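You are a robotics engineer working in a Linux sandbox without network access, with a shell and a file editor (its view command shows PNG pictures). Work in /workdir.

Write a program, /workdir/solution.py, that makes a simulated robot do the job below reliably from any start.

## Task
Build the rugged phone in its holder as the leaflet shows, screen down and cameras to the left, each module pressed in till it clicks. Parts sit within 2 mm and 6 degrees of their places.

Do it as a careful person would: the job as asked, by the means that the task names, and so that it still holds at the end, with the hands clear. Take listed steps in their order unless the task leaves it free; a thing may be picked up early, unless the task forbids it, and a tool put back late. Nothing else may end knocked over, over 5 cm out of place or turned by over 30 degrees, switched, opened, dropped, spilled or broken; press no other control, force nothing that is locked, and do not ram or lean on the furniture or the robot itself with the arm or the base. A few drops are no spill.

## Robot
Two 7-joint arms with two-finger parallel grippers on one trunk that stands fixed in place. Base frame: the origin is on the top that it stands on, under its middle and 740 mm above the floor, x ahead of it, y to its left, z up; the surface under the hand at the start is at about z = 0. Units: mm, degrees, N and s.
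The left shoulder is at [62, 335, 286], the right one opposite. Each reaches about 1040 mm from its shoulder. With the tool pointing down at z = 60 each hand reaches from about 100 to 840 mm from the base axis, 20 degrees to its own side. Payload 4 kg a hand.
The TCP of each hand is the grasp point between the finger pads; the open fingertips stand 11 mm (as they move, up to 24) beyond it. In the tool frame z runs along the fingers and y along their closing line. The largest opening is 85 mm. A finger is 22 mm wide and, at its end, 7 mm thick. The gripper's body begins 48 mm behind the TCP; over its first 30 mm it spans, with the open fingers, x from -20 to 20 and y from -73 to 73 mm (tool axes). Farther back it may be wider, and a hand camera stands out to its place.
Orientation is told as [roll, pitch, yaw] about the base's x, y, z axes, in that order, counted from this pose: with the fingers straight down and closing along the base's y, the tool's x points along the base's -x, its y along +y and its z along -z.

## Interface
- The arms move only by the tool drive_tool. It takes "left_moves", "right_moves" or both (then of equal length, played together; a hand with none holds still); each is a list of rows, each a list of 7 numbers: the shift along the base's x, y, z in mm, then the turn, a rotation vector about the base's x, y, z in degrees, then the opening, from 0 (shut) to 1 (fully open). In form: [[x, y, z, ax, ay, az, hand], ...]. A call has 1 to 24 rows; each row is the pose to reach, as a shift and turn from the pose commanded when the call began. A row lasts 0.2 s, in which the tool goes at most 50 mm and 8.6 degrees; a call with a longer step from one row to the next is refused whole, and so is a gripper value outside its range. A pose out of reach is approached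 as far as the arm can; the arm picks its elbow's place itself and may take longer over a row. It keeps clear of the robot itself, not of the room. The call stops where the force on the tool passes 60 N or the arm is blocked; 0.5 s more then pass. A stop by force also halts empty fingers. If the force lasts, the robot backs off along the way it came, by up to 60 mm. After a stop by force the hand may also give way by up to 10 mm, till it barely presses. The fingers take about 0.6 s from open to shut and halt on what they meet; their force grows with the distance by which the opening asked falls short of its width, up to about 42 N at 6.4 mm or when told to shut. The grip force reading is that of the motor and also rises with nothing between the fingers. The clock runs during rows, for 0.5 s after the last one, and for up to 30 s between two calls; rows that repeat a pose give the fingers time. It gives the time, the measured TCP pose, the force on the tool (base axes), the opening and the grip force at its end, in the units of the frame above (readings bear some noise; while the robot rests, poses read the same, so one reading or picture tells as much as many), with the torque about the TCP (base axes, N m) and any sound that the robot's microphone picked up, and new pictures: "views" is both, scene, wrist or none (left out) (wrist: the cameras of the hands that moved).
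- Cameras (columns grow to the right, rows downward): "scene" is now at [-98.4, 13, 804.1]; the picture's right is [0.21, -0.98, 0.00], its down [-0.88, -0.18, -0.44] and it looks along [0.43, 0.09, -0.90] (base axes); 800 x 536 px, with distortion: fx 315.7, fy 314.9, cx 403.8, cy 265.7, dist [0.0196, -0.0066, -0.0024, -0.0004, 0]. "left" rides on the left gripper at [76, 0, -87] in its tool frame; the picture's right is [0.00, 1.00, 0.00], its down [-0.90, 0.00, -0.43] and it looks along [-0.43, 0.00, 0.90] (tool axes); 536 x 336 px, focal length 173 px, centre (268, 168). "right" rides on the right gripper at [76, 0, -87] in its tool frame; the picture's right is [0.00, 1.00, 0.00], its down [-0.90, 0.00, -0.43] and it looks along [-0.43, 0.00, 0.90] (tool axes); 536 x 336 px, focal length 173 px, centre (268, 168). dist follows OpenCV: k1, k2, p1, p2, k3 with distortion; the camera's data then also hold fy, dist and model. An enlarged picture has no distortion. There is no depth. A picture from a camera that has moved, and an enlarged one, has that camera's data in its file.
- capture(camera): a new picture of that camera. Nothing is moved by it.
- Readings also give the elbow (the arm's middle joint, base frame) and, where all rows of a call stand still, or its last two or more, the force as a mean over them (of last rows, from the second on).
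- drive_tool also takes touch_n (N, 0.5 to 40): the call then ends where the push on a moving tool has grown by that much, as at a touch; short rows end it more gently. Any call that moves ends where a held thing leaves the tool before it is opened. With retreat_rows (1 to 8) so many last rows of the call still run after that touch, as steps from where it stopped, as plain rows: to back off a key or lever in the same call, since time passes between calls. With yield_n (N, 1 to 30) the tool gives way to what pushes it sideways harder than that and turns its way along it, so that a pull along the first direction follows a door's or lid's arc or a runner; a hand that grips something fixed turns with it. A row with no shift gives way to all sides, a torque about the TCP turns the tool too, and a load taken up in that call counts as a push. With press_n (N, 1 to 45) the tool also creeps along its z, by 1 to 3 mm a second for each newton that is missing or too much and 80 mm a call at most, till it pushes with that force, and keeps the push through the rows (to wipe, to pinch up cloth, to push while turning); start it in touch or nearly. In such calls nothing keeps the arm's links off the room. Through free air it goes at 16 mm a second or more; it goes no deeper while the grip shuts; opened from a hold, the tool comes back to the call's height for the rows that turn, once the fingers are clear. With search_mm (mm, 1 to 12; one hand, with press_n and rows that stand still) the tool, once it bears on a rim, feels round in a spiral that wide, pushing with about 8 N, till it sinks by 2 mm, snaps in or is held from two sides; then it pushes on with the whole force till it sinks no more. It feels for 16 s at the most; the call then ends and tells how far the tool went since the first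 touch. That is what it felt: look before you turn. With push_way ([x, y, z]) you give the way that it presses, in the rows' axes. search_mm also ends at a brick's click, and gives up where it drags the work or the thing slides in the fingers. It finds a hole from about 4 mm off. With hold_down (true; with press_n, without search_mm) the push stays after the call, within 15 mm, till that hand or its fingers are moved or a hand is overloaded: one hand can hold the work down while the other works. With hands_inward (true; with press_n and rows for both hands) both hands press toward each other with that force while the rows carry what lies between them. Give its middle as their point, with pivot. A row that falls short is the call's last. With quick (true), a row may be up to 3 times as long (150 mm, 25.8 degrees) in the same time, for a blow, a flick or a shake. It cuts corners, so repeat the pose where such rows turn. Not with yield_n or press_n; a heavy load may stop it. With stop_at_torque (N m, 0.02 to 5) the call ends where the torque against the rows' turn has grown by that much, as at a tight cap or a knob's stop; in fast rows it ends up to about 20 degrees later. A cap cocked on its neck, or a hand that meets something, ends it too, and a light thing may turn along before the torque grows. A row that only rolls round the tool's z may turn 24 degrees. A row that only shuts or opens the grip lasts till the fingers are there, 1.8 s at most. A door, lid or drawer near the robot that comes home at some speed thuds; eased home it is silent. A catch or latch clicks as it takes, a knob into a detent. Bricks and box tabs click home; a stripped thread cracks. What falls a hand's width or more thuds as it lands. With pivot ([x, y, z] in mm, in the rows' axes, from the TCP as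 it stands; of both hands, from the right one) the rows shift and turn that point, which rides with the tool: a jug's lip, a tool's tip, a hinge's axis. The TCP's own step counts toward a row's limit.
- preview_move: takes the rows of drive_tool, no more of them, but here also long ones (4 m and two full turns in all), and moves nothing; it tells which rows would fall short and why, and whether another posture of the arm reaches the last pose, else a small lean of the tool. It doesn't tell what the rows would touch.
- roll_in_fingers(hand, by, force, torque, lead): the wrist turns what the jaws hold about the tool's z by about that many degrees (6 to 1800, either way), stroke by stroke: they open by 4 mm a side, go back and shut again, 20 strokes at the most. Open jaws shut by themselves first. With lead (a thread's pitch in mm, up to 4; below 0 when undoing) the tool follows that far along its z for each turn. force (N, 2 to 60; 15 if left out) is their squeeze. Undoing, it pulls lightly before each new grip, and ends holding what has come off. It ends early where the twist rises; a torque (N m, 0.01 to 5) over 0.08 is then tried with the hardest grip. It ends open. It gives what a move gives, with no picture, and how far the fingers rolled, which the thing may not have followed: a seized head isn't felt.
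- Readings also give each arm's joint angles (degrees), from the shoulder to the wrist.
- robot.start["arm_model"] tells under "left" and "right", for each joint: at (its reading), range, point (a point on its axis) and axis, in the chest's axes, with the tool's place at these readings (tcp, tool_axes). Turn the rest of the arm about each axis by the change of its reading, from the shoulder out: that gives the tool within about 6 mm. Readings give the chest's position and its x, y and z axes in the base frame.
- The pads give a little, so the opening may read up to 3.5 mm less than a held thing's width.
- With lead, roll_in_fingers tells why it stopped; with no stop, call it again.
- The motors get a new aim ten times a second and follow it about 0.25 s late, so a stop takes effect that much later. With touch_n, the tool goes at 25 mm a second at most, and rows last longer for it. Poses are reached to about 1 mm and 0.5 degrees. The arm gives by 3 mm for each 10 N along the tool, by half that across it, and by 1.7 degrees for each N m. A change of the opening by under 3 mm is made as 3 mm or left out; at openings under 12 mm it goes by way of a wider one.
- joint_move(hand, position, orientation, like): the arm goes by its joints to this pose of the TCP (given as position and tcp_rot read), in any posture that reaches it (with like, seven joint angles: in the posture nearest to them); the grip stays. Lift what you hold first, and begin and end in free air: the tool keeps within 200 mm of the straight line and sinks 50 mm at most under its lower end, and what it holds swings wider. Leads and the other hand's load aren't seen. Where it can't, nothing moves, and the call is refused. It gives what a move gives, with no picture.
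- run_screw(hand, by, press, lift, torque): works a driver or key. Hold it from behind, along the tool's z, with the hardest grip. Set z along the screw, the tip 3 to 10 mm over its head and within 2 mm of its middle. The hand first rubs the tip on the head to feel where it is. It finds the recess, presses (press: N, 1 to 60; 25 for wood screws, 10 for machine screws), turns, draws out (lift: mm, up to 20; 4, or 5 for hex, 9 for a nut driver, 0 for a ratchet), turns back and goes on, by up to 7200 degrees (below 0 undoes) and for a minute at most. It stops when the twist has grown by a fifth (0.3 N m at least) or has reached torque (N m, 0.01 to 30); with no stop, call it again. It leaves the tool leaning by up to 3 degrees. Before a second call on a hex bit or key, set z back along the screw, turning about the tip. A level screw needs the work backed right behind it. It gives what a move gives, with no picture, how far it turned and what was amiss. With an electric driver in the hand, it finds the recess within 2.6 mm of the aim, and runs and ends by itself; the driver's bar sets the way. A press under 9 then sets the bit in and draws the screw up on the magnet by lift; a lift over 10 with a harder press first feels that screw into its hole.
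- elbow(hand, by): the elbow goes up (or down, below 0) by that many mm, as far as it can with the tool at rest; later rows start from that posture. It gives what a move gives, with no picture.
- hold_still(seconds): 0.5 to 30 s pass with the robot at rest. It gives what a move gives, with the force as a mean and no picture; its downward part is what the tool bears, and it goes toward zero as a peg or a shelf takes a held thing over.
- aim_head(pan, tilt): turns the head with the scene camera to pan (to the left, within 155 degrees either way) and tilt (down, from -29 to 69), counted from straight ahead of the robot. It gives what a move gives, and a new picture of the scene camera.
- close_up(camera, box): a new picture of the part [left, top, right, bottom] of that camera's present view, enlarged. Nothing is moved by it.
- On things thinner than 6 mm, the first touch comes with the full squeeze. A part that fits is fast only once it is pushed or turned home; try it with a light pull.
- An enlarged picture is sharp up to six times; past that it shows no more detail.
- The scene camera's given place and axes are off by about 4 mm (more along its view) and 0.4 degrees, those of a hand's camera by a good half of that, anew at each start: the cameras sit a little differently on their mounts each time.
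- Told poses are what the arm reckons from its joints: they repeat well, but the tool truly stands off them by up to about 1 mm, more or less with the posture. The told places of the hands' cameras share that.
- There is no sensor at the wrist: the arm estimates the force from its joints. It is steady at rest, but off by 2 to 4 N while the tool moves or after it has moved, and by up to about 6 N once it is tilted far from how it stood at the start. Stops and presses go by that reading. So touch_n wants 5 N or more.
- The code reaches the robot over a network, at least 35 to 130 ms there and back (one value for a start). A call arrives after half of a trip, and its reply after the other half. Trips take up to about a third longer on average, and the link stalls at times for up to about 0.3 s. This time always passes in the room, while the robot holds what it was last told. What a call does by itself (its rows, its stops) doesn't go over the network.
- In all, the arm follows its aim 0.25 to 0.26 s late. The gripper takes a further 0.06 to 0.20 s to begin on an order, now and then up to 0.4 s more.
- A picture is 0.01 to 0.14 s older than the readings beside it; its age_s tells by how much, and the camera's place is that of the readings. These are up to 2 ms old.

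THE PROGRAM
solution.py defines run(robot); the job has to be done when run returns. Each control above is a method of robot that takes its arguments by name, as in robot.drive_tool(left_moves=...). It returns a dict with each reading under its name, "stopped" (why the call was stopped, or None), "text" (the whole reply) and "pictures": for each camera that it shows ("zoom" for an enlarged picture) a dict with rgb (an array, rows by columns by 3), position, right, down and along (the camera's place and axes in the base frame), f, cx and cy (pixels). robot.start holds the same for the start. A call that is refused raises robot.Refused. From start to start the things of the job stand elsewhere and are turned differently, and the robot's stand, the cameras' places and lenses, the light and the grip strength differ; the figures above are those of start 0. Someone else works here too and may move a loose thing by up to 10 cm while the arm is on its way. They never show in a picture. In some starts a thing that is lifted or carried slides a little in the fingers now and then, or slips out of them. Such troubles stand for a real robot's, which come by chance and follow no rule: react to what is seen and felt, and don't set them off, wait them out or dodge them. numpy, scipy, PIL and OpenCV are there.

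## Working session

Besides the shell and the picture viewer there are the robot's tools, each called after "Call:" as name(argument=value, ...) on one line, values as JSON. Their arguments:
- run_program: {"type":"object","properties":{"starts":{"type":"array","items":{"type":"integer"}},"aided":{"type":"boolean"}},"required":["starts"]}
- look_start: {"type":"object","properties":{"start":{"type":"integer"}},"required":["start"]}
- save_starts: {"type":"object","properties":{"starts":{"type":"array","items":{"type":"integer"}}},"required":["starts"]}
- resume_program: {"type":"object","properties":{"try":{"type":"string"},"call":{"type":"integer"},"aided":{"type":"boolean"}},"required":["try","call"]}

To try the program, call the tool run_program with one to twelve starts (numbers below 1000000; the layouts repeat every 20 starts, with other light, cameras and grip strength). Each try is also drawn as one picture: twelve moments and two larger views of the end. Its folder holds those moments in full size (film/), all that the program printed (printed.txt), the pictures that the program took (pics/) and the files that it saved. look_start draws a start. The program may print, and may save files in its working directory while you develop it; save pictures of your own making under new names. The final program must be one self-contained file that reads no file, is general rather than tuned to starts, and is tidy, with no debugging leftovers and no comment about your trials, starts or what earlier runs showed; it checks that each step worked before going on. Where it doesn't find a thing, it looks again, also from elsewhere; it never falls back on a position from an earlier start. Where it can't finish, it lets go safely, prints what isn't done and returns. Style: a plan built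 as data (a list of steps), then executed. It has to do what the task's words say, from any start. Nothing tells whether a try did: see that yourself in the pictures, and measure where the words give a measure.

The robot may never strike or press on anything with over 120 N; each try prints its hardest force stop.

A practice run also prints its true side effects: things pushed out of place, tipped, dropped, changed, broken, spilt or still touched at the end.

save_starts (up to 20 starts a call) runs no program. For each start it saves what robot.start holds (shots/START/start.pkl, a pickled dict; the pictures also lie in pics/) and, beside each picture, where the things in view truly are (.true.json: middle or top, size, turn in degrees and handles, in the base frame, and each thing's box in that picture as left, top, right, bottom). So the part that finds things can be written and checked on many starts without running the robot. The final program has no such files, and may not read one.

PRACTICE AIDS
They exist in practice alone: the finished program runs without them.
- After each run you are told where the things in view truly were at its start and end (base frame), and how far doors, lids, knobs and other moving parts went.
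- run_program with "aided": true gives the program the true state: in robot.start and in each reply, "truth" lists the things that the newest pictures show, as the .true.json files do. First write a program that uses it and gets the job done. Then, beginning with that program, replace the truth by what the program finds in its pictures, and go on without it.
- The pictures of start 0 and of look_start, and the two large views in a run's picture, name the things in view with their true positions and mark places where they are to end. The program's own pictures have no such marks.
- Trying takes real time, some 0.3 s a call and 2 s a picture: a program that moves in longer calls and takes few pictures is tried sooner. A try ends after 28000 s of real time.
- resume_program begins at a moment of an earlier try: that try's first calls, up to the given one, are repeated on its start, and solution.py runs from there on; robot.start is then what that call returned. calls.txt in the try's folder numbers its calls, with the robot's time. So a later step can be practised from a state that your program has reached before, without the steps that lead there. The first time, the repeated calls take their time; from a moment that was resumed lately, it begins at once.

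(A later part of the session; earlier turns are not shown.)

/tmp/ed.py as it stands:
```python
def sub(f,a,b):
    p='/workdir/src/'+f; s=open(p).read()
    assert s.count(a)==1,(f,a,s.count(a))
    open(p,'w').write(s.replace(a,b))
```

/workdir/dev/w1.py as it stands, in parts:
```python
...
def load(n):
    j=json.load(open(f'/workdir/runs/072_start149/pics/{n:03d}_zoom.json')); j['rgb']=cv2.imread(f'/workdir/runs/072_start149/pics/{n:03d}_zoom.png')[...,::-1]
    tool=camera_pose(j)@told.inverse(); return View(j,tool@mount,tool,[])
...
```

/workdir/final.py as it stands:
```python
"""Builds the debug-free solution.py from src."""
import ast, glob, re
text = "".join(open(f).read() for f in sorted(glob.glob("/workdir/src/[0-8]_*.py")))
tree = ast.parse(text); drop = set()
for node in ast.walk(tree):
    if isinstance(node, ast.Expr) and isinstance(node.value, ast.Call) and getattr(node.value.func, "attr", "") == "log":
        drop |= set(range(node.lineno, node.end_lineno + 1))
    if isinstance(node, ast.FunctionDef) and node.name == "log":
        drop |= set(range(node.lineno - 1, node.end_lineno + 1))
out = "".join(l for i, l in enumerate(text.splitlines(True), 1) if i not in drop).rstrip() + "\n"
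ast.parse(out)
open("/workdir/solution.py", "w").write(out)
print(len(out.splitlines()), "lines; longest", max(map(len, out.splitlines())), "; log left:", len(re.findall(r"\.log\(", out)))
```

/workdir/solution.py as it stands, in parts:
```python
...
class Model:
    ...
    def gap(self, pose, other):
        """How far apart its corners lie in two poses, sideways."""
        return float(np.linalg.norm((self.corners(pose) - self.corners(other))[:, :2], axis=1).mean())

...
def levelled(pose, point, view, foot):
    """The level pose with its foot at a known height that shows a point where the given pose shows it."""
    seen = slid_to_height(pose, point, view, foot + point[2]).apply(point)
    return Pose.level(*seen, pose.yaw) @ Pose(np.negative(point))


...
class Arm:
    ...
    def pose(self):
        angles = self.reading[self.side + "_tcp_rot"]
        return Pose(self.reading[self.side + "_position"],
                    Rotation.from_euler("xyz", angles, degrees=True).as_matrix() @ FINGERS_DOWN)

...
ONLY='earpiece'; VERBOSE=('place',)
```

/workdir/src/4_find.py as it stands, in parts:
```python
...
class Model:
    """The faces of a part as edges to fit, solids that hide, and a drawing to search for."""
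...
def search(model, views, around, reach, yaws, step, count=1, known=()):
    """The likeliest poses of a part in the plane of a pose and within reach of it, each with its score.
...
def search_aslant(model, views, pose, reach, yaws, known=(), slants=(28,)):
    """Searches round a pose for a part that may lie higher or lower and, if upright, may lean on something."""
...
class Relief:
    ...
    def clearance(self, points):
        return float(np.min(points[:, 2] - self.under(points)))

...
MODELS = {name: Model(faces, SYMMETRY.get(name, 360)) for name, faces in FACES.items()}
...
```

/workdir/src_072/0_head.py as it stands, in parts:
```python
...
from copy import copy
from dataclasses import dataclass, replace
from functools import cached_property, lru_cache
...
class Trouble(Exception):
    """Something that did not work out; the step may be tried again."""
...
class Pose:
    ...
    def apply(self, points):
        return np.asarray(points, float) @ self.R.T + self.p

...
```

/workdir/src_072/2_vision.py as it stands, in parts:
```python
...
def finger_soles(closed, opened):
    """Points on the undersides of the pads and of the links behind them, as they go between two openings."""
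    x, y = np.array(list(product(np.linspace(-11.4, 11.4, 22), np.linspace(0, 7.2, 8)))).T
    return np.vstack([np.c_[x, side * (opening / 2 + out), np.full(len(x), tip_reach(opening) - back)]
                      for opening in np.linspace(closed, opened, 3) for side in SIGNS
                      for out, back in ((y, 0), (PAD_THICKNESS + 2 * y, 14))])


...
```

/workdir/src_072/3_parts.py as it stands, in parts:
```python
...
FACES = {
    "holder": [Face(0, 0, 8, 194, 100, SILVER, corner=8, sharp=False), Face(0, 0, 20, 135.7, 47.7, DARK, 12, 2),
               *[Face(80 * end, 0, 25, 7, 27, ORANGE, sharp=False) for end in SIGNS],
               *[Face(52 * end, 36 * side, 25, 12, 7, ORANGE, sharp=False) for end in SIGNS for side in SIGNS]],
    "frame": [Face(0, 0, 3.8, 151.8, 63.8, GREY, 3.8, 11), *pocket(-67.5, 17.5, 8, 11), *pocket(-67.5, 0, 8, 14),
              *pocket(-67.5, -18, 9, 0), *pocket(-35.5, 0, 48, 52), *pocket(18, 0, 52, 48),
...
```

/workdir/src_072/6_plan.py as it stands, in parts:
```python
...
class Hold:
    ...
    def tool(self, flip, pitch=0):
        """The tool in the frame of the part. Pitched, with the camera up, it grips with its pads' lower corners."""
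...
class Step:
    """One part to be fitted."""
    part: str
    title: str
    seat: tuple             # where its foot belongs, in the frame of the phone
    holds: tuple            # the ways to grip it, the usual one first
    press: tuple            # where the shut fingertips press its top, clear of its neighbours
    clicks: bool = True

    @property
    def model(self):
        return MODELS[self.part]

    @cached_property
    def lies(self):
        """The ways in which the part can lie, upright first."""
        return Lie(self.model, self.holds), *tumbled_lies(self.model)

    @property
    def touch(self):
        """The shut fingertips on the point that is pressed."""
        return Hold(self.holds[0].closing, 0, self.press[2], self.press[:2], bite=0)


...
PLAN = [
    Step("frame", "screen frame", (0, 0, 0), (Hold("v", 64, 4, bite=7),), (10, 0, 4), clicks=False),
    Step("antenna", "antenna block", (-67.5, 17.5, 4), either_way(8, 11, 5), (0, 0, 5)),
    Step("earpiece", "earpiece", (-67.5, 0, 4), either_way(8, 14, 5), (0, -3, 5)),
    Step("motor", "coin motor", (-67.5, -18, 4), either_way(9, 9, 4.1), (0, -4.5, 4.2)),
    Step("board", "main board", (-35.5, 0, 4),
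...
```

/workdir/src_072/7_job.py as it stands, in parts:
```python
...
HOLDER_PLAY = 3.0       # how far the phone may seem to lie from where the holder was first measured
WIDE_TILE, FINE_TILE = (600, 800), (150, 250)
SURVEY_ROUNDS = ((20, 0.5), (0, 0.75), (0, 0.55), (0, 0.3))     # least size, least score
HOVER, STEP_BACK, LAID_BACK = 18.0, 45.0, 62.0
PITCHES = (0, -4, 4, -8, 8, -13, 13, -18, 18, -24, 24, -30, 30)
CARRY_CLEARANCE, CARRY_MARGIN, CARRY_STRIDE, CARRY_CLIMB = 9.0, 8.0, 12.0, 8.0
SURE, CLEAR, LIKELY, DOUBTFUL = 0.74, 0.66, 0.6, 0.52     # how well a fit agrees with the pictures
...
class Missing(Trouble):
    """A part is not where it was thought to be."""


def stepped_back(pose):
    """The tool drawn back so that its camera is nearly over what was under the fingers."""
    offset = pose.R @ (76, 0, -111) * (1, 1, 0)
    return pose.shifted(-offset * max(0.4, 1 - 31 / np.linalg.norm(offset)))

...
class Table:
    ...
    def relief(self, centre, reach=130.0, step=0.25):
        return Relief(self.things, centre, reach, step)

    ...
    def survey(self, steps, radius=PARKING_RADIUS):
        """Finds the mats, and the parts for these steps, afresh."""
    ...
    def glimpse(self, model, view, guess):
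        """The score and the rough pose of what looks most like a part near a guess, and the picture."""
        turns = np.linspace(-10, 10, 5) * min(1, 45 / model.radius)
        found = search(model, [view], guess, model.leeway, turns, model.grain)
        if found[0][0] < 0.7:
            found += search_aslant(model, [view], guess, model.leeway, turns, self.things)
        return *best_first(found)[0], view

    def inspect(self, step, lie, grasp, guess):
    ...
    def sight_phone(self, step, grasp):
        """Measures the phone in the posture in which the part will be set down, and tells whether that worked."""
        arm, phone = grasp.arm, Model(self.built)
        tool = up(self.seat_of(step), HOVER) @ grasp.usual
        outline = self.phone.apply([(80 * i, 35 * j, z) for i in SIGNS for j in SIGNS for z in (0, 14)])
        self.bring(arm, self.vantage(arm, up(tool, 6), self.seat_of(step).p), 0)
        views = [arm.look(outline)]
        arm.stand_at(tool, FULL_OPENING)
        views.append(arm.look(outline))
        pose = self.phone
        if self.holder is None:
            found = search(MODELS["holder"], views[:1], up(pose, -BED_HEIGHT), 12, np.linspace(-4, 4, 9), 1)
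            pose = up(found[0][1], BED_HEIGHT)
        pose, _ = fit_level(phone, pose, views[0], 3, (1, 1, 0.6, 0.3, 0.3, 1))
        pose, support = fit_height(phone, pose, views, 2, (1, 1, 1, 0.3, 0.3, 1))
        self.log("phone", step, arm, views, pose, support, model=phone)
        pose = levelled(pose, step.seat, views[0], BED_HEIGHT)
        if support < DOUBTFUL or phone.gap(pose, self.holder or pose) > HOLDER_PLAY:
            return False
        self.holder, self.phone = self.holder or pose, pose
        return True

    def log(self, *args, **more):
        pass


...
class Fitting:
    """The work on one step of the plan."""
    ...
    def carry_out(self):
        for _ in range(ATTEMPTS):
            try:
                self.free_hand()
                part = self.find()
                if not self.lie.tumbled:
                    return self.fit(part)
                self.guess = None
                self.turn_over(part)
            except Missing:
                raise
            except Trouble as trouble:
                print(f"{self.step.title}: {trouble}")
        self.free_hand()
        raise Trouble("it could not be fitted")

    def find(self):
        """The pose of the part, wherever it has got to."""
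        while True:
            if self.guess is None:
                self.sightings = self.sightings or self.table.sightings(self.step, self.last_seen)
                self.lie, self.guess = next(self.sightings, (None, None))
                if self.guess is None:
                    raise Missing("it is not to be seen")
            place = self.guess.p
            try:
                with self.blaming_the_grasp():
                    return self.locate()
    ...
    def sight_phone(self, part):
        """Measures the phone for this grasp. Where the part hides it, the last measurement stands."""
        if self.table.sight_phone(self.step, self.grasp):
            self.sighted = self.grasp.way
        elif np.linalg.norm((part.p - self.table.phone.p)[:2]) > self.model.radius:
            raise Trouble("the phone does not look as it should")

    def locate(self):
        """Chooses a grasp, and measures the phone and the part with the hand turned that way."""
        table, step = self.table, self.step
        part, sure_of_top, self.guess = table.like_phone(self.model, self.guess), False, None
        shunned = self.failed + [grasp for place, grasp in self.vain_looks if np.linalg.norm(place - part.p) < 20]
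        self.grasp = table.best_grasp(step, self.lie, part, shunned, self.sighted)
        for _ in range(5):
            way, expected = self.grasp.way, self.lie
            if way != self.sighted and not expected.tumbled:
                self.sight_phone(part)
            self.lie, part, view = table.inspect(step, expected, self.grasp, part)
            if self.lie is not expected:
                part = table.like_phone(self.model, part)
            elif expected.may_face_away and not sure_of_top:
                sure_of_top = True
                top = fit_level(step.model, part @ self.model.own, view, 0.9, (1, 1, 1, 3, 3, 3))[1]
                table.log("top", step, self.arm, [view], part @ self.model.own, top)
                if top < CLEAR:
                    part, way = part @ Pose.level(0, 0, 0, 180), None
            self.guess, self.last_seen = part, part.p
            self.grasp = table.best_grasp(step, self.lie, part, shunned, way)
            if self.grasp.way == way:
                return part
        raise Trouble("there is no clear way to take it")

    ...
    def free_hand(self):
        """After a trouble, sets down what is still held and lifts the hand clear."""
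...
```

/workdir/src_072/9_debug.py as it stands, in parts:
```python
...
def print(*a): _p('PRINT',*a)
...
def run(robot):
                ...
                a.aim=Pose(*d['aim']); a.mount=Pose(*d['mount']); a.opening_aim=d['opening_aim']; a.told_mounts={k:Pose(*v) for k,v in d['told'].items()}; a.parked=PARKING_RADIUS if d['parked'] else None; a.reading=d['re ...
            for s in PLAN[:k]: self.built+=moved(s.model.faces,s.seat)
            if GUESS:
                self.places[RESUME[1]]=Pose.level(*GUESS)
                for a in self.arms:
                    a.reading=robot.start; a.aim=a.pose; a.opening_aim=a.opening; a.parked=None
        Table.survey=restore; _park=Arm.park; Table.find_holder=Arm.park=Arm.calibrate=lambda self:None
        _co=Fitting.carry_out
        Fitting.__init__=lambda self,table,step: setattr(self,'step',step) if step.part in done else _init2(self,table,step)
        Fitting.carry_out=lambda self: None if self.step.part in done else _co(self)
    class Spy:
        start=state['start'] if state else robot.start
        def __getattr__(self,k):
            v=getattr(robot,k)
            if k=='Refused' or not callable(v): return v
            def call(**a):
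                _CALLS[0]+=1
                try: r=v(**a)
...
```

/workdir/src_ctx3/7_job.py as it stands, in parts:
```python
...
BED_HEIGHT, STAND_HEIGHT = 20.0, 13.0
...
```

View /workdir/pics/a.png

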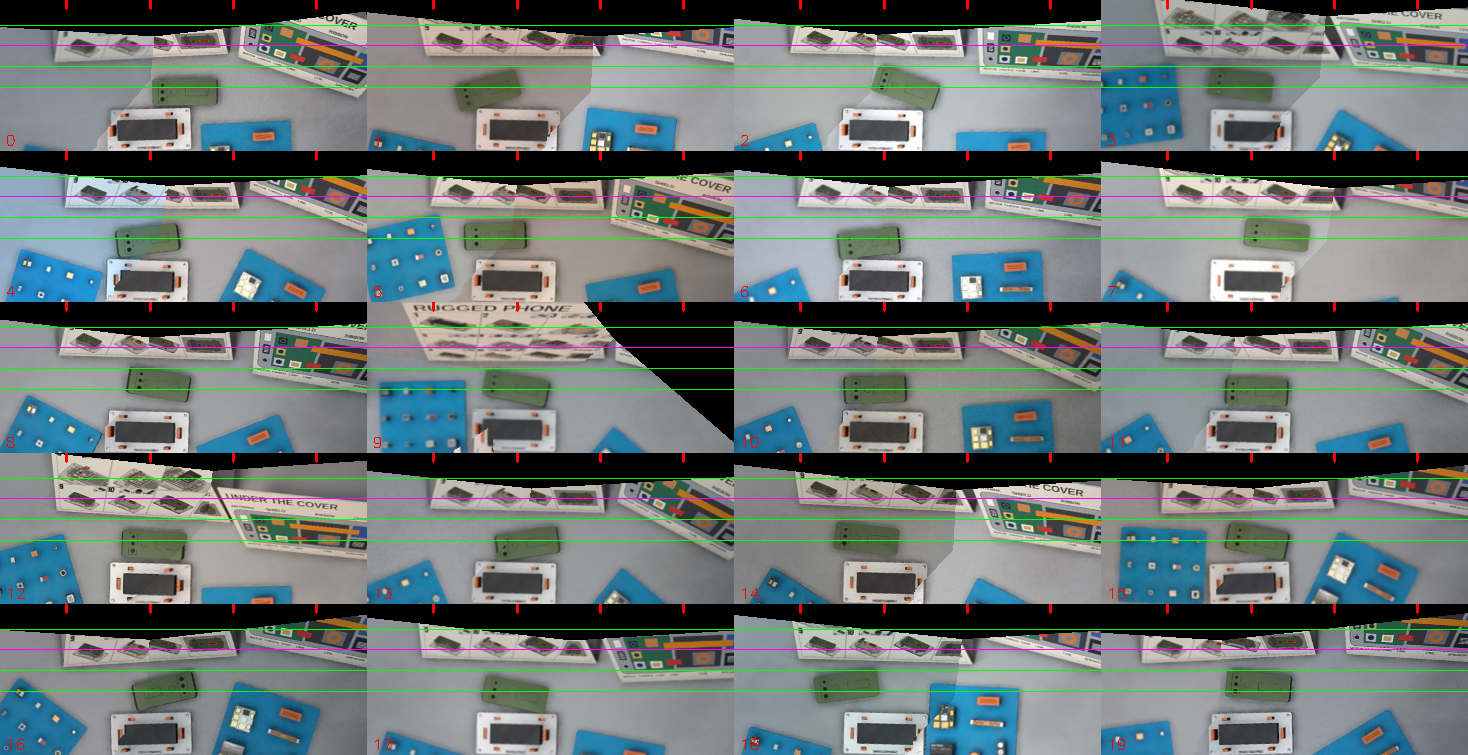

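```bash
cd /workdir/dev && cat > w6.py <<'E'
import glob,re,numpy as np
rows=[];downs=[]
for f in sorted(glob.glob('/workdir/runs/0*/log.txt')):
    run=f.split('/')[3]
    if run[:3] not in ('046','048','051','055','061','065','071'): continue
    ph={};hold=None
    for l in open(f):
        m=re.match(r'\d+ (\w+) phone (\w) \(\S+ \S+ (\S+) y\S+ t(\S+)\) s=(\S+)',l)
        if m: ph[m[1]]=(float(m[3]),float(m[4]),float(m[5]))
        m=re.match(r'\d+ (\w+) gripped .*\] (\w) (\S+)',l)
        if m: hold=m[2],m[3]
        m=re.match(r'\d+ (\w+) down \w  \[(\S+) (\S+) (\S+) \|.*?\] (\S+) .*F\[(.*)\]',l)
        if m: downs.append((run,m[1],hold,float(m[4]),float(m[5]),int(m[6].split()[2]),ph.get(m[1],[0])[0]))
        m=re.match(r'(\w+) press .* (\S+):(\d+)\S* $',l.rstrip('\n'))
        if m and m[1] in ph and 'snap' in l: rows.append((m[1],*ph[m[1]],float(m[2]),float(m[3])))
for p in ('antenna','earpiece','motor','speaker','small','large','reader'):
    A=np.array([r[1:] for r in rows if r[0]==p]); X=np.c_[np.ones(len(A)),A[:,0]-20,A[:,4]]
    c=np.linalg.lstsq(X,A[:,3],rcond=None)[0]
    print(p,len(A),'z %.2f+-%.2f max %.2f'%(A[:,0].mean(),A[:,0].std(),A[:,0].max()),'tilt max',A[:,1].max(),'sup min',A[:,2].min(),c.round(2),'res %.2f'%(A[:,3]-X@c).std())
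A=np.array([r[1:] for r in rows]); print('tilt',np.percentile(A[:,1],[50,99,100]),'sup',np.percentile(A[:,2],[0,1,50]))
for d in downs:
    if d[1] in('antenna','earpiece','motor') and d[4]>3 or d[3]<-0.5 or d[5]>4: print(d)
E
python w6.py | head -90
```

```text
antenna 83 z 20.36+-0.29 max 21.23 tilt max 0.5 sup min 0.95 [ 0.21 -0.27  0.02] res 0.21
earpiece 82 z 20.34+-0.33 max 20.96 tilt max 0.5 sup min 0.95 [ 0.27 -0.52  0.02] res 0.23
motor 81 z 20.33+-0.34 max 21.15 tilt max 0.5 sup min 0.88 [ 0.12 -0.71  0.02] res 0.25
speaker 81 z 20.28+-0.39 max 21.21 tilt max 0.6 sup min 0.72 [ 0.01 -0.64  0.02] res 0.25
small 77 z 20.31+-0.36 max 21.20 tilt max 1.0 sup min 0.69 [ 0.76 -0.46  0.02] res 0.23
large 79 z 20.33+-0.29 max 20.93 tilt max 0.5 sup min 0.79 [ 0.95 -0.52  0.02] res 0.24
reader 78 z 20.76+-0.35 max 21.84 tilt max 0.7 sup min 0.82 [ 0.8  -0.7   0.02] res 0.21
tilt [0.2 0.8 1. ] sup [0.68 0.73 0.84]
('046_start64', 'motor', ('u', '0'), -0.35, 3.05, 0, 20.59)
('046_start67', 'antenna', ('u', '0'), -0.55, 2.08, 0, 20.36)
('046_start68', 'grip', ('v', '0'), -0.8, 1.5, 8, 20.7)
('046_start69', 'earpiece', ('v', '-24'), -0.07, 4.09, 1, 20.58)
('046_start70', 'motor', ('u', '0'), 0.32, 3.04, 0, 20.4)
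('046_start71', 'card', ('u', '0'), -0.68, 1.82, -1, 20.33)
('046_start72', 'motor', ('u', '-8'), 0.16, 2.31, 6, 20.45)
('046_start72', 'ribbon', ('v', '0'), -0.3, 2.2, 5, 20.14)
('046_start72', 'window', ('u', '0'), -0.3, 1.5, 5, 20.59)
('046_start74', 'coil', ('u', '0'), -0.61, 2.99, -4, 20.29)
('046_start75', 'motor', ('u', '0'), -1.04, 2.66, 2, 20.41)
('048_start77', 'antenna', ('u', '0'), -0.56, 1.65, 0, 20.43)
('048_start78', 'earpiece', ('u', '0'), -0.66, 1.94, -1, 20.56)
('048_start78', 'motor', ('u', '-8'), -0.02, 2.0, 6, 20.67)
('048_start79', 'motor', ('u', '0'), -0.61, 2.0, 6, 20.98)
('048_start80', 'motor', ('u', '4'), -0.65, 2.58, 7, 19.97)
('048_start80', 'speaker', ('u', '0'), -1.83, 1.58, 9, 19.97)
('048_start80', 'card', ('u', '0'), -0.74, 1.87, 0, 19.97)
('048_start82', 'earpiece', ('u', '0'), 0.44, 4.04, 0, 19.71)
('048_start83', 'motor', ('u', '-4'), -1.09, 1.77, 8, 20.97)
('048_start84', 'motor', ('u', '0'), 0.21, 3.01, 1, 18.93)
('051_start89', 'earpiece', ('v', '13'), -0.02, 3.53, 1, 19.94)
('051_start92', 'earpiece', ('u', '0'), -0.04, 4.4, 3, 20.19)
('051_start93', 'speaker', ('u', '0'), -1.35, 1.55, 7, 20.37)
('051_start94', 'grip', ('v', '0'), -0.85, 1.55, 9, 20.75)
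('051_start96', 'antenna', ('u', '0'), 0.41, 3.41, 0, 19.75)
('051_start96', 'earpiece', ('u', '0'), -0.11, 4.7, 1, 19.73)
('051_start96', 'shield', ('u', '0'), -0.57, 1.73, 1, 19.77)
('051_start96', 'coil', ('u', '0'), -0.81, 3.24, 1, 19.61)
('051_start97', 'motor', ('u', '-18'), 0.39, 3.31, 2, 20.29)
('051_start98', 'motor', ('u', '-8'), -0.67, 2.22, 7, 20.27)
('051_start98', 'large', ('u', '-4'), -0.57, 2.38, -3, 20.31)
('051_start99', 'card', ('u', '0'), -0.69, 1.98, 0, 20.25)
('051_start99', 'window', ('u', '4'), -0.53, 1.98, 6, 20.05)
('055_start100', 'earpiece', ('u', '0'), -0.21, 4.32, 0, 20.13)
('055_start100', 'card', ('u', '0'), -0.56, 1.5, 1, 20.2)
('055_start102', 'earpiece', ('u', '0'), -0.3, 4.4, 0, 20.77)
('055_start103', 'earpiece', ('u', '0'), 0.23, 3.95, 0, 20.15)
('055_start103', 'charge', ('u', '30'), -0.51, 4.46, -1, 20.24)
('055_start104', 'motor', ('u', '0'), -0.63, 2.18, -2, 20.01)
('055_start104', 'board', ('v', '0'), -0.58, 3.52, -1, 19.51)
('055_start105', 'motor', ('u', '0'), -0.42, 3.08, 1, 20.59)
('055_start105', 'small', ('u', '-30'), -0.62, 3.45, 0, 20.41)
('055_start106', 'earpiece', ('u', '0'), -0.31, 4.53, -2, 19.86)
('055_start106', 'motor', ('u', '0'), -0.38, 3.5, 1, 20.01)
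('055_start106', 'large', ('u', '0'), -0.77, 2.71, -1, 19.84)
('055_start108', 'link', ('v', '0'), -0.62, 1.59, 4, 20.58)
('055_start108', 'grip', ('v', '0'), -1.16, 1.84, 6, 21.48)
('055_start109', 'earpiece', ('v', '13'), 0.6, 3.78, 0, 20.33)
('055_start109', 'earpiece', ('v', '13'), 0.21, 4.07, 0, 20.33)
('055_start109', 'earpiece', ('v', '13'), -0.44, 4.13, -1, 20.33)
('055_start110', 'earpiece', ('u', '0'), -0.42, 4.86, 0, 19.6)
('055_start111', 'charge', ('u', '4'), -0.65, 6.12, 2, 19.93)
('061_start113', 'card', ('u', '0'), -0.63, 2.83, 0, 20.25)
('061_start113', 'link', ('v', '0'), -0.51, 1.5, 0, 20.2)
('061_start114', 'speaker', ('u', '18'), -0.53, 2.6, -1, 20.15)
('061_start114', 'small', ('u', '0'), -0.96, 2.84, 0, 20.18)
('061_start116', 'earpiece', ('u', '0'), -0.42, 4.28, 1, 20.45)
('061_start117', 'card', ('u', '-8'), -1.02, 2.32, -1, 20.61)
('061_start118', 'earpiece', ('u', '0'), -0.46, 5.07, -1, 20.56)
('061_start118', 'motor', ('u', '-8'), -0.12, 3.06, 1, 20.63)
('061_start118', 'ribbon', ('v', '0'), -0.68, 1.73, 2, 20.09)
('061_start121', 'charge', ('u', '0'), -0.52, 4.64, -2, 20.53)
('065_start124', 'motor', ('u', '0'), -0.89, 3.42, 2, 21.08)
('065_start125', 'motor', ('u', '0'), -0.07, 3.83, 1, 20.89)
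('065_start125', 'grip', ('v', '0'), -0.7, 1.5, 7, 21.13)
('065_start125', 'window', ('u', '-8'), -0.74, 2.56, 1, 21.47)
('065_start127', 'medium', ('u', '0'), -0.51, 2.8, 0, 20.33)
('065_start127', 'grip', ('v', '0'), -0.63, 1.76, 2, 20.42)
('065_start128', 'motor', ('u', '0'), 0.9, 3.06, 0, 20.32)
('065_start128', 'cell', ('v', '0'), -0.55, 1.5, 4, 20.81)
('065_start129', 'earpiece', ('v', '13'), 0.09, 4.44, 0, 20.83)
('065_start130', 'earpiece', ('u', '0'), 0.19, 4.13, 0, 20.42)
('065_start131', 'large', ('u', '0'), -0.64, 3.16, -2, 20.28)
('065_start133', 'earpiece', ('u', '0'), 0.34, 4.03, 0, 20.36)
('065_start133', 'motor', ('u', '0'), -0.03, 3.16, -1, 19.88)
('065_start134', 'earpiece', ('u', '0'), -0.33, 3.77, -1, 20.05)
('071_start136', 'motor', ('u', '0'), -0.32, 3.07, 2, 20.1)
('071_start138', 'antenna', ('u', '0'), -0.61, 2.19, -2, 19.86)
('071_start138', 'earpiece', ('u', '0'), 0.45, 3.95, -1, 20.12)
('071_start139', 'earpiece', ('u', '0'), -0.74, 1.66, 5, 20.88)
('071_start141', 'link', ('v', '8'), -0.75, 2.53, 0, 19.98)
```

```bash
cd /workdir && grep -c "does not look as it should" runs/0*/log.txt | grep -v ":0"; cd dev && python - <<'E'
from ed import sub
sub('0_head.py','from dataclasses import dataclass, replace','from dataclasses import dataclass, field, replace')
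sub('6_plan.py','''    clicks: bool = True

    @property
    def model(self):
        return MODELS[self.part]
''','''    clicks: bool = True
    fitted: tuple = field(default=(), compare=False)    # the faces of what is already fitted to it

    @cached_property
    def model(self):
        return Model([*FACES[self.part], *self.fitted]) if self.fitted else MODELS[self.part]
''')
sub('7_job.py','''    """A part is not where it was thought to be."""

''','''    """A part is not where it was thought to be."""


class Unseated(Trouble):
    """The phone does not seem to lie squarely in its holder."""

''')
sub('7_job.py','''            except Missing:
                raise
            except Trouble as trouble:
                print(f"{self.step.title}: {trouble}")
        self.free_hand()
        raise Trouble("it could not be fitted")
''','''            except Missing:
                raise
            except Trouble as trouble:
                print(f"{self.step.title}: {trouble}")
                if isinstance(trouble, Unseated) and len(self.failed) > 1 and self.step != PLAN[0]:
                    self.reseat_phone()
        self.free_hand()
        raise Trouble("it could not be fitted")

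    def reseat_phone(self):
        """Does the first step again, with all that is in the frame by now."""
        table, frame, in_holder = self.table, PLAN[0], len(FACES["holder"])
        tips = (table.phone @ frame.touch.tool(0)).apply(finger_soles(0, 0))
        press = np.subtract(frame.press, (0, 0, table.relief(table.phone.p).clearance(tips)))
        step = replace(frame, press=tuple(press), fitted=tuple(table.built[in_holder + len(frame.model.faces):]))
        table.built, table.places[frame.part], self.failed = table.built[:in_holder], table.phone, []
        Fitting(table, step).carry_out()
''')
sub('7_job.py','raise Trouble("the phone does not look as it should")','raise Unseated("the phone does not look as it should")')
sub('7_job.py','''        if found[0][0] < 0.7:
            found += search_aslant(model, [view], guess, model.leeway, turns, self.things)
''','''        if found[0][0] < 0.7:
            found += search_aslant(model, [view], guess, model.leeway, turns, self.things)
            found += search(model, [view], guess, model.leeway, turns if model.plain else WIDE_TURNS, model.grain)
''')
sub('7_job.py','''PITCHES = (''','''WIDE_TURNS = np.linspace(-45, 45, 13)
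PITCHES = (''')
E
grep -n "PLAN.index" -B2 -A2 ../src/7_job.py
```

```text
176-                    areas = self.look_down_on(near, height, reach, choice)
177-                    yield from self.likeliest(step, areas, ground, least_score * step.model.vividness)
178:            self.survey(PLAN[PLAN.index(step):], radius)
179-            if step.part in self.places:
180-                yield step.lies[0], self.places.pop(step.part)
```

```bash
cd /workdir/dev && python - <<'E'
from ed import sub
sub('0_head.py','from dataclasses import dataclass, field, replace','from dataclasses import dataclass, replace')
sub('6_plan.py','''    fitted: tuple = field(default=(), compare=False)    # the faces of what is already fitted to it
''','''    fitted: tuple = ()      # the faces of what is already fitted to it
''')
sub('7_job.py','self.survey(PLAN[PLAN.index(step):], radius)','self.survey(PLAN[[other.part for other in PLAN].index(step.part):], radius)')
sub('7_job.py','len(self.failed) > 1 and self.step != PLAN[0]:','len(self.failed) > 1 and self.step.part != "frame":')
sub('7_job.py','''            found += search(model, [view], guess, model.leeway, turns if model.plain else WIDE_TURNS, model.grain)
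''','''            if not model.plain:
                found += search(model, [view], guess, model.leeway, np.linspace(-45, 45, 13), model.grain)
''')
sub('7_job.py','''WIDE_TURNS = np.linspace(-45, 45, 13)
''','')
E
cd .. && ./mk.sh && ls runs/073_start149/*.pkl
```

```text
runs/073_start149/scans.pkl
runs/073_start149/state_antenna.pkl
runs/073_start149/state_earpiece.pkl
runs/073_start149/state_frame.pkl
runs/073_start149/views.pkl
```

```bash
cd /workdir && python - <<'E'
import pickle,numpy as np
s=pickle.load(open('runs/073_start149/state_earpiece.pkl','rb')); s['places'].pop('earpiece'); s['call']=157
pickle.dump(s,open('exp/state149_motor.pkl','wb')); p,R=s['places']['motor']
open('solution.py','a').write(f"RESUME=('/workdir/exp/state149_motor.pkl','motor'); GUESS={[*map(float,p),0.0]}; ONLY='board'\n")
E
tail -1 solution.py
```

```text
RESUME=('/workdir/exp/state149_motor.pkl','motor'); GUESS=[77.95465698242187, 110.11567993164063, 13.0, 0.0]; ONLY='board'
```

Call:
resume_program(try="072_start149", call=157)

```text
start 149: the program ran to its end; ended at 539 s after 176 calls; force stops 0; side effects: none; picture: runs/074_start149/film.png
truly, at the start (base frame, mm): screen frame middle [138.0, -111.0, 16.0], turned -17.0 degrees; earpiece middle [82.0, 192.0, 16.0], turned -50.0 degrees; main board middle [382.0, -242.0, 16.0], turned -83.0 degrees; charge board middle [124.0, 237.0, 16.0], turned -38.0 degrees; loudspeaker middle [156.0, 41.0, 16.0], turned -41.0 degrees; copper shield middle [201.0, 167.0, 15.0], turned -44.0 degrees; card module middle [117.0, 76.0, 15.0], turned -37.0 degrees; large camera middle [121.0, 156.0, 17.0], turned -44.0 degrees; medium camera middle [40.0, 146.0, 16.0], turned -50.0 degrees; phone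 cell middle [298.0, -250.0, 17.0], turned -85.0 degrees; charging coil middle [302.0, -326.0, 14.0], turned -82.0 degrees; red power link middle [163.0, 117.0, 17.0], turned -43.0 degrees; orange bridge ribbon middle [385.0, -346.0, 17.0], turned -86.0 degrees; green back cover middle [350.0, 35.0, 7.0], turned -55.0 degrees; camera window middle [322.0, -387.0, 15.0], turned -80.0 degrees; orange finger grip middle [436.0, -341.0, 15.0], turned -83.0 degrees
truly, at the end (base frame, mm): screen frame middle [280.0, -32.0, 25.0], turned -42.0 degrees; earpiece middle [230.0, 14.0, 27.0], turned -43.0 degrees; antenna block middle [242.0, 27.0, 28.0], turned -42.0 degrees; main board middle [382.0, -242.0, 16.0], turned -83.0 degrees; charge board middle [124.0, 237.0, 16.0], turned -38.0 degrees; loudspeaker middle [156.0, 41.0, 16.0], turned -41.0 degrees; copper shield middle [201.0, 167.0, 15.0], turned -44.0 degrees; card module middle [117.0, 76.0, 15.0], turned -37.0 degrees; large camera middle [121.0, 156.0, 17.0], turned -44.0 degrees; medium camera middle [40.0, 146.0, 16.0], turned -50.0 degrees; phone cell middle [298.0, -250.0, 17.0], turned -85.0 degrees; charging coil middle [302.0, -326.0, 14.0], turned -82.0 degrees; red power link middle [163.0, 117.0, 17.0], turned -43.0 degrees; orange bridge ribbon middle [385.0, -346.0, 17.0], turned -86.0 degrees; green back cover middle [350.0, 35.0, 7.0], turned -55.0 degrees; camera window middle [322.0, -387.0, 15.0], turned -80.0 degrees
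```

```bash
cd /workdir && d=$(ls -d runs/* | tail -1); echo $d; cut -c1-200 $d/log.txt; cat $d/printed.txt
```

```text
runs/074_start149
== motor call 157 real 161
260 motor phone r (280.0 -31.1 22.57 y-42.6 t1.9) s=0.90  
PRINT coin motor: the phone does not look as it should
survey 215 phone [277.78 -32.99 20.00 | 0.0 0.0 -45.3] 2 17 {'cover': (353, 36, -54), 'coil': (303, -326, 97), 'grip': (437, -341, 98), 'window': (323, -386, 100), 'ribbon': (385, -346, 94), 'speaker'
313 motor phone l (279.8 -31.1 22.66 y-42.7 t1.0) s=0.69  
PRINT coin motor: the phone does not look as it should
HITS 2 [(0, 501, 149, 2, 31, 0, 0.71), (2, 339, 323, 2, 150, 0, 0.69), (2, 354, 308, 2, 150, 0, 0.67), (0, 76, 120, 2, -8, 0, 0.66)]
350 motor phone r (274.7 -29.8 17.04 y-43.6 t0.4) s=0.44  
PRINT coin motor: the phone does not look as it should
361 motor phone r (274.7 -29.8 18.41 y-43.9 t0.6) s=0.48  
PRINT coin motor: the phone does not look as it should
370 motor phone r (275.5 -30.7 17.01 y-43.5 t0.6) s=0.50  
PRINT coin motor: the phone does not look as it should
386 motor first l (252.8 -60.7 26.00 y-135.0 t0.0) s=0.56  
389 motor second l (251.2 -71.1 0.08 y-0.6 t7.4) s=0.33 0 
PRINT coin motor: what lies there is something else
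survey 361 phone [277.78 -32.99 20.00 | 0.0 0.0 -45.3] 2 17 {'cover': (355, 37, -54), 'grip': (438, -341, 98), 'coil': (303, -326, 97), 'window': (323, -386, 100), 'ribbon': (386, -346, 94), 'cell': (
449 motor phone l (275.0 -29.5 21.56 y-44.5 t0.3) s=0.28  
PRINT coin motor: the phone does not look as it should
HITS 5 [(0, 483, 150, 2, 33, 28, 0.74), (2, 483, 169, 2, 127, 0, 0.71), (2, 500, 156, 2, 127, 0, 0.71), (2, 270, 31, 2, 45, 0, 0.68)]
488 motor phone r (274.6 -29.7 16.93 y-44.1 t0.1) s=0.41  
PRINT coin motor: the phone does not look as it should
493 motor first r (266.2 30.5 13.00 y-135.0 t0.0) s=0.68  
496 motor second r (267.5 32.0 28.41 y-135.3 t12.3) s=0.53 2 
PRINT coin motor: what lies there is something else
506 motor first r (267.0 -72.0 26.00 y-135.0 t0.0) s=0.48  
508 motor second r (266.0 -81.6 4.71 y-7.9 t5.4) s=0.33 0 
PRINT coin motor: what lies there is something else
529 motor phone l (273.8 -31.0 20.84 y-42.6 t0.1) s=0.36  
PRINT coin motor: the phone does not look as it should
PRINT Stopped at the coin motor: it is not to be seen. Not fitted: coin motor, main board, loudspeaker, charge board, card module, copper shield, small camera, medium camera, large camera, cell, bridg
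END real 466 rss 333
```

```bash
cd /workdir/dev && python - <<'E'
from ed import sub
sub('7_job.py','''

class Unseated(Trouble):
    """The phone does not seem to lie squarely in its holder."""
''','')
sub('7_job.py','''                if isinstance(trouble, Unseated) and len(self.failed) > 1 and self.step.part != "frame":
                    self.reseat_phone()
''','')
body='''
    def reseat_phone(self):
        """Does the first step again, with all that is in the frame by now."""
        table, frame, in_holder = self.table, PLAN[0], len(FACES["holder"])
        tips = (table.phone @ frame.touch.tool(0)).apply(finger_soles(0, 0))
        press = np.subtract(frame.press, (0, 0, table.relief(table.phone.p).clearance(tips)))
        step = replace(frame, press=tuple(press), fitted=tuple(table.built[in_holder + len(frame.model.faces):]))
        table.built, table.places[frame.part], self.failed = table.built[:in_holder], table.phone, []
        Fitting(table, step).carry_out()
'''
sub('7_job.py',body,'')
sub('7_job.py','''            raise Unseated("the phone does not look as it should")
''','''            if self.failed and self.step.part != "frame":
                self.reseat_phone()
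            self.guess = part
            raise Trouble("the phone does not look as it should")
'''+body)
sub('7_job.py','''        pose = levelled(pose, step.seat, views[0], BED_HEIGHT)
        if support < DOUBTFUL or phone.gap(pose, self.holder or pose) > HOLDER_PLAY:
''','''        tilt, pose = pose.tilt, levelled(pose, step.seat, views[0], BED_HEIGHT)
        if support < DOUBTFUL or tilt > HOLDER_TILT or phone.gap(pose, self.holder or pose) > HOLDER_PLAY:
''')
sub('7_job.py','''WIDE_TILE, FINE_TILE =''','''HOLDER_TILT = 1.4       # a phone that seems to slope more has got onto one of the holder's stops
WIDE_TILE, FINE_TILE =''')
sub('9_debug.py',"if step.part in done else _init2","if step.part in done and step is PLAN[done.index(step.part)] else _init2")
sub('9_debug.py',"None if self.step.part in done else","None if not hasattr(self,'table') else")
E
cd .. ; tail -1 solution.py > exp/tail149.txt; ./mk.sh; cat exp/tail149.txt >> solution.py
```

```text
(no output)
```

Call:
resume_program(try="072_start149", call=157)

```text
start 149: the program ran to its end; ended at 433 s after 130 calls; force stops 0; side effects: none; picture: runs/075_start149/film.png
truly, at the start (base frame, mm): screen frame middle [138.0, -111.0, 16.0], turned -17.0 degrees; earpiece middle [82.0, 192.0, 16.0], turned -50.0 degrees; main board middle [382.0, -242.0, 16.0], turned -83.0 degrees; charge board middle [124.0, 237.0, 16.0], turned -38.0 degrees; loudspeaker middle [156.0, 41.0, 16.0], turned -41.0 degrees; copper shield middle [201.0, 167.0, 15.0], turned -44.0 degrees; card module middle [117.0, 76.0, 15.0], turned -37.0 degrees; large camera middle [121.0, 156.0, 17.0], turned -44.0 degrees; medium camera middle [40.0, 146.0, 16.0], turned -50.0 degrees; phone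 cell middle [298.0, -250.0, 17.0], turned -85.0 degrees; charging coil middle [302.0, -326.0, 14.0], turned -82.0 degrees; red power link middle [163.0, 117.0, 17.0], turned -43.0 degrees; orange bridge ribbon middle [385.0, -346.0, 17.0], turned -86.0 degrees; green back cover middle [350.0, 35.0, 7.0], turned -55.0 degrees; camera window middle [322.0, -387.0, 15.0], turned -80.0 degrees; orange finger grip middle [436.0, -341.0, 15.0], turned -83.0 degrees
truly, at the end (base frame, mm): screen frame middle [278.0, -33.0, 23.0], turned -45.0 degrees; vibration coin motor middle [218.0, 2.0, 26.0], turned -49.0 degrees; earpiece middle [231.0, 15.0, 27.0], turned -46.0 degrees; antenna block middle [243.0, 27.0, 27.0], turned -45.0 degrees; main board middle [253.0, -8.0, 27.0], turned -45.0 degrees; charge board middle [124.0, 237.0, 16.0], turned -38.0 degrees; loudspeaker middle [156.0, 41.0, 16.0], turned -41.0 degrees; copper shield middle [201.0, 167.0, 15.0], turned -44.0 degrees; card module middle [117.0, 76.0, 15.0], turned -37.0 degrees; large camera middle [121.0, 156.0, 17.0], turned -44.0 degrees; medium camera middle [40.0, 146.0, 16.0], turned -50.0 degrees; phone cell middle [298.0, -250.0, 17.0], turned -85.0 degrees; charging coil middle [302.0, -326.0, 14.0], turned -82.0 degrees; red power link middle [163.0, 117.0, 17.0], turned -43.0 degrees; orange bridge ribbon middle [385.0, -346.0, 17.0], turned -86.0 degrees; green back cover middle [350.0, 35.0, 7.0], turned -55.0 degrees
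```

```bash
cd /workdir && d=$(ls -d runs/* | tail -1); echo $d; cut -c1-200 $d/log.txt; cat $d/printed.txt
```

```text
runs/075_start149
== motor call 157 real 0
260 motor phone r (279.8 -32.1 22.66 y-43.1 t1.0) s=0.53  
PRINT coin motor: the phone does not look as it should
279 motor phone l (279.7 -31.0 22.62 y-42.7 t0.7) s=0.70  
== frame call 176 real 19
292 frame phone l (280.1 -35.6 21.26 y-41.9 t0.8) s=0.66  
294 frame first l (279.2 -31.6 20.00 y-42.5 t0.0) s=0.59  
298 frame second l (280.1 -31.4 22.04 y-42.2 t2.1) s=0.83 0 
306 frame seated l (277.5 -33.1 20.00 y-44.7 t0.4) s=0.88 [-0.12 -0.22 0.00 | -0.3 -0.3 0.5] 
frame press [0.3 -0.3] 0.5:13 
313 frame seated l (277.9 -32.7 20.00 y-45.2 t0.7) s=0.77 [-0.10 0.32 0.00 | 0.7 -0.3 0.0] 
PRINT coin motor: the phone does not look as it should
330 motor phone r (278.4 -33.2 20.47 y-45.0 t0.2) s=0.90  
336 motor first r (78.6 111.4 13.00 y-45.0 t0.0) s=0.96  
339 motor second r (78.8 111.4 13.78 y-45.0 t1.4) s=0.97 0 
347 motor gripped r  [-0.02 1.61 25.90 | t12.9] u -13 19 w8.8 g32 F[0 0 0]
353 motor in hand r (217.8 1.9 38.70 y-45.0 t1.0) s=0.95 [0.10 0.07 0.00 | -0.9 -0.4 0.0] 
358 motor down r  [-0.14 0.25 -0.07 | -0.1 0.1 0.1] 2.09 w8.8 g33 F[ 0 -1  0]
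358 motor in hand r (218.0 1.6 26.33 y-45.0 t0.5) s=0.95 [0.03 -0.02 0.00 | -0.3 -0.4 0.0] 
361 motor seated r (217.8 1.7 25.00 y-44.7 t1.6) s=0.96 [0.03 -0.14 1.00 | -1.6 0.2 0.3] 
motor press [0.6 -0.7] 0.0:7snap 0.2:14 
== board call 245 real 85
380 board phone r (278.4 -33.0 20.91 y-45.3 t0.2) s=0.87  
387 board first r (382.4 -241.4 13.00 y-84.2 t0.0) s=0.76  
390 board second r (382.0 -241.6 13.50 y-83.6 t0.7) s=0.78 0 
404 board gripped r  [8.80 0.25 18.30 | t0.1] v 0 62 w52.0 g18 F[0 1 0]
411 board in hand r (253.1 -8.1 38.05 y-45.5 t1.0) s=0.72 [-0.21 0.21 -0.08 | -0.8 -0.5 -0.0] 
417 board down r  [0.21 -0.15 -0.12 | -0.1 -0.2 0.2] 4.48 w52.0 g18 F[-1  0 -1]
417 board in hand r (253.1 -8.1 28.70 y-45.5 t0.3) s=0.71 [-0.12 0.00 0.08 | 0.2 0.5 0.0] 
420 board seated r (253.5 -7.9 25.00 y-45.1 t0.3) s=0.72 [0.05 0.05 1.00 | -0.3 0.0 0.2] 
board press [0.0 0.8] -1.2:9 -1.1:15 0.1:21snap 0.2:29 
PRINT Stopped at the loudspeaker: enough. Not fitted: loudspeaker, charge board, card module, copper shield, small camera, medium camera, large camera, cell, bridge ribbon, power link, charging coil, 
END real 141 rss 201
```

```bash
cd /workdir/dev && python - <<'E'
from ed import sub
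sub('7_job.py','''            if way != self.sighted and not expected.tumbled:
''','''            if way != self.sighted and not expected.tumbled and not step.fitted:
''')
E
cd ..; ./mk.sh; echo "RESUME=('/workdir/runs/073_start149/state_earpiece.pkl','earpiece'); GUESS=[230.4,14.6,24,-45.3]; ONLY='earpiece'" >> solution.py; sed -n 140,146p runs/073_start149/calls.txt
```

```text
140 225.2 s close_up
141 226.8 s drive_tool
142 228.2 s drive_tool
143 228.2 s close_up
144 229.7 s drive_tool
145 230.8 s drive_tool
146 232.2 s drive_tool
```

Call:
resume_program(try="073_start149", call=145)

```text
start 149: the program ran to its end; ended at 299 s after 48 calls; force stops 0; side effects: none; picture: runs/076_start149/film.png
truly, at the start (base frame, mm): screen frame middle [138.0, -111.0, 16.0], turned -17.0 degrees; earpiece middle [82.0, 192.0, 16.0], turned -50.0 degrees; main board middle [382.0, -242.0, 16.0], turned -83.0 degrees; charge board middle [124.0, 237.0, 16.0], turned -38.0 degrees; loudspeaker middle [156.0, 41.0, 16.0], turned -41.0 degrees; copper shield middle [201.0, 167.0, 15.0], turned -44.0 degrees; card module middle [117.0, 76.0, 15.0], turned -37.0 degrees; large camera middle [121.0, 156.0, 17.0], turned -44.0 degrees; medium camera middle [40.0, 146.0, 16.0], turned -50.0 degrees; phone cell middle [298.0, -250.0, 17.0], turned -85.0 degrees; charging coil middle [302.0, -326.0, 14.0], turned -82.0 degrees; red power link middle [163.0, 117.0, 17.0], turned -43.0 degrees; orange bridge ribbon middle [385.0, -346.0, 17.0], turned -86.0 degrees; green back cover middle [350.0, 35.0, 7.0], turned -55.0 degrees; camera window middle [322.0, -387.0, 15.0], turned -80.0 degrees; orange finger grip middle [436.0, -341.0, 15.0],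 turned -83.0 degrees
truly, at the end (base frame, mm): screen frame middle [278.0, -33.0, 23.0], turned -45.0 degrees; earpiece middle [230.0, 15.0, 27.0], turned -47.0 degrees; antenna block middle [243.0, 27.0, 27.0], turned -46.0 degrees; main board middle [382.0, -242.0, 16.0], turned -83.0 degrees; charge board middle [124.0, 237.0, 16.0], turned -38.0 degrees; loudspeaker middle [156.0, 41.0, 16.0], turned -41.0 degrees; copper shield middle [201.0, 167.0, 15.0], turned -44.0 degrees; card module middle [117.0, 76.0, 15.0], turned -37.0 degrees; large camera middle [121.0, 156.0, 17.0], turned -44.0 degrees; medium camera middle [40.0, 146.0, 16.0], turned -50.0 degrees; phone cell middle [298.0, -250.0, 17.0], turned -85.0 degrees; charging coil middle [302.0, -326.0, 14.0], turned -82.0 degrees; red power link middle [163.0, 117.0, 17.0], turned -43.0 degrees; orange bridge ribbon middle [385.0, -346.0, 17.0], turned -86.0 degrees; green back cover middle [380.0, 31.0, 7.0], turned -55.0 degrees; camera window middle [322.0, -387.0, 15.0], turned -80.0 degrees
```

```bash
cd /workdir && d=$(ls -d runs/* | tail -1); echo $d; cut -c1-200 $d/log.txt; cat $d/printed.txt
```

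```text
runs/076_start149
== earpiece call 102 real 145
243 earpiece phone r (278.2 -32.8 20.97 y-45.3 t0.2) s=0.96  
246 earpiece first r (230.7 9.8 24.00 y-15.3 t0.0) s=0.83  
250 earpiece second r (230.7 9.7 25.38 y-14.0 t5.1) s=0.87 0 
270 earpiece gripped r  [-0.57 0.35 24.90 | t0.1] u 0 18 w8.0 g38 F[0 0 1]
272 earpiece in hand r (230.5 15.3 38.51 y-44.6 t6.2) s=0.83 [-0.45 0.16 0.02 | -6.0 0.4 0.7] 
280 earpiece down r  [-0.23 -0.23 0.18 | -0.0 -0.0 -0.1] 2.64 w8.0 g39 F[ 0 -1  0]
280 earpiece in hand r (230.3 14.8 26.26 y-45.2 t0.2) s=0.91 [-0.01 -0.03 -0.00 | 0.2 0.2 -0.0] 
283 earpiece seated r (229.4 14.5 25.00 y-47.0 t1.0) s=0.76 [-0.53 -1.18 1.00 | -1.0 -0.2 -1.7] 
earpiece press [0.2 0.2] -1.1:9 -0.9:16 -0.7:21 -0.4:28 0.7:34snap 0.8:41 
PRINT Stopped at the coin motor: enough. Not fitted: coin motor, main board, loudspeaker, charge board, card module, copper shield, small camera, medium camera, large camera, cell, bridge ribbon, powe
END real 201 rss 150
```

```bash
cd /workdir && python final.py && diff solution_072.py solution.py; cd /tmp && python -c "import sys; sys.path.insert(0,'/workdir'); import solution"; python -m pyflakes /workdir/solution.py 2>&1 | head; cp /workdir/solution.py /workdir/solution_077.py
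```

```text
1973 lines; longest 120 ; log left: 0
766c766
<         results.append((support - 0.004 * abs(pitch), found, support))
---
>         results.append((support - 0.012 * abs(pitch), found, support))
1151a1152
>     fitted: tuple = ()      # the faces of what is already fitted to it
1153c1154
<     @property
---
>     @cached_property
1155c1156
<         return MODELS[self.part]
---
>         return Model([*FACES[self.part], *self.fitted]) if self.fitted else MODELS[self.part]
1203a1205
> HOLDER_TILT = 1.4       # a phone that seems to slope more has got onto one of the holder's stops
1371c1373
<             self.survey(PLAN[PLAN.index(step):], radius)
---
>             self.survey(PLAN[[other.part for other in PLAN].index(step.part):], radius)
1547a1550,1551
>             if not model.plain:
>                 found += search(model, [view], guess, model.leeway, np.linspace(-45, 45, 13), model.grain)
1614,1615c1618,1619
<         pose = levelled(pose, step.seat, views[0], BED_HEIGHT)
<         if support < DOUBTFUL or phone.gap(pose, self.holder or pose) > HOLDER_PLAY:
---
>         tilt, pose = pose.tilt, levelled(pose, step.seat, views[0], BED_HEIGHT)
>         if support < DOUBTFUL or tilt > HOLDER_TILT or phone.gap(pose, self.holder or pose) > HOLDER_PLAY:
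1733a1738,1740
>             if self.failed and self.step.part != "frame":
>                 self.reseat_phone()
>             self.guess = part
1735a1743,1751
>     def reseat_phone(self):
>         """Does the first step again, with all that is in the frame by now."""
>         table, frame, in_holder = self.table, PLAN[0], len(FACES["holder"])
>         tips = (table.phone @ frame.touch.tool(0)).apply(finger_soles(0, 0))
>         press = np.subtract(frame.press, (0, 0, table.relief(table.phone.p).clearance(tips)))
>         step = replace(frame, press=tuple(press), fitted=tuple(table.built[in_holder + len(frame.model.faces):]))
>         table.built, table.places[frame.part], self.failed = table.built[:in_holder], table.phone, []
>         Fitting(table, step).carry_out()
> 
1744c1760
<             if way != self.sighted and not expected.tumbled:
---
>             if way != self.sighted and not expected.tumbled and not step.fitted:
python3.13: No module named pyflakes
```

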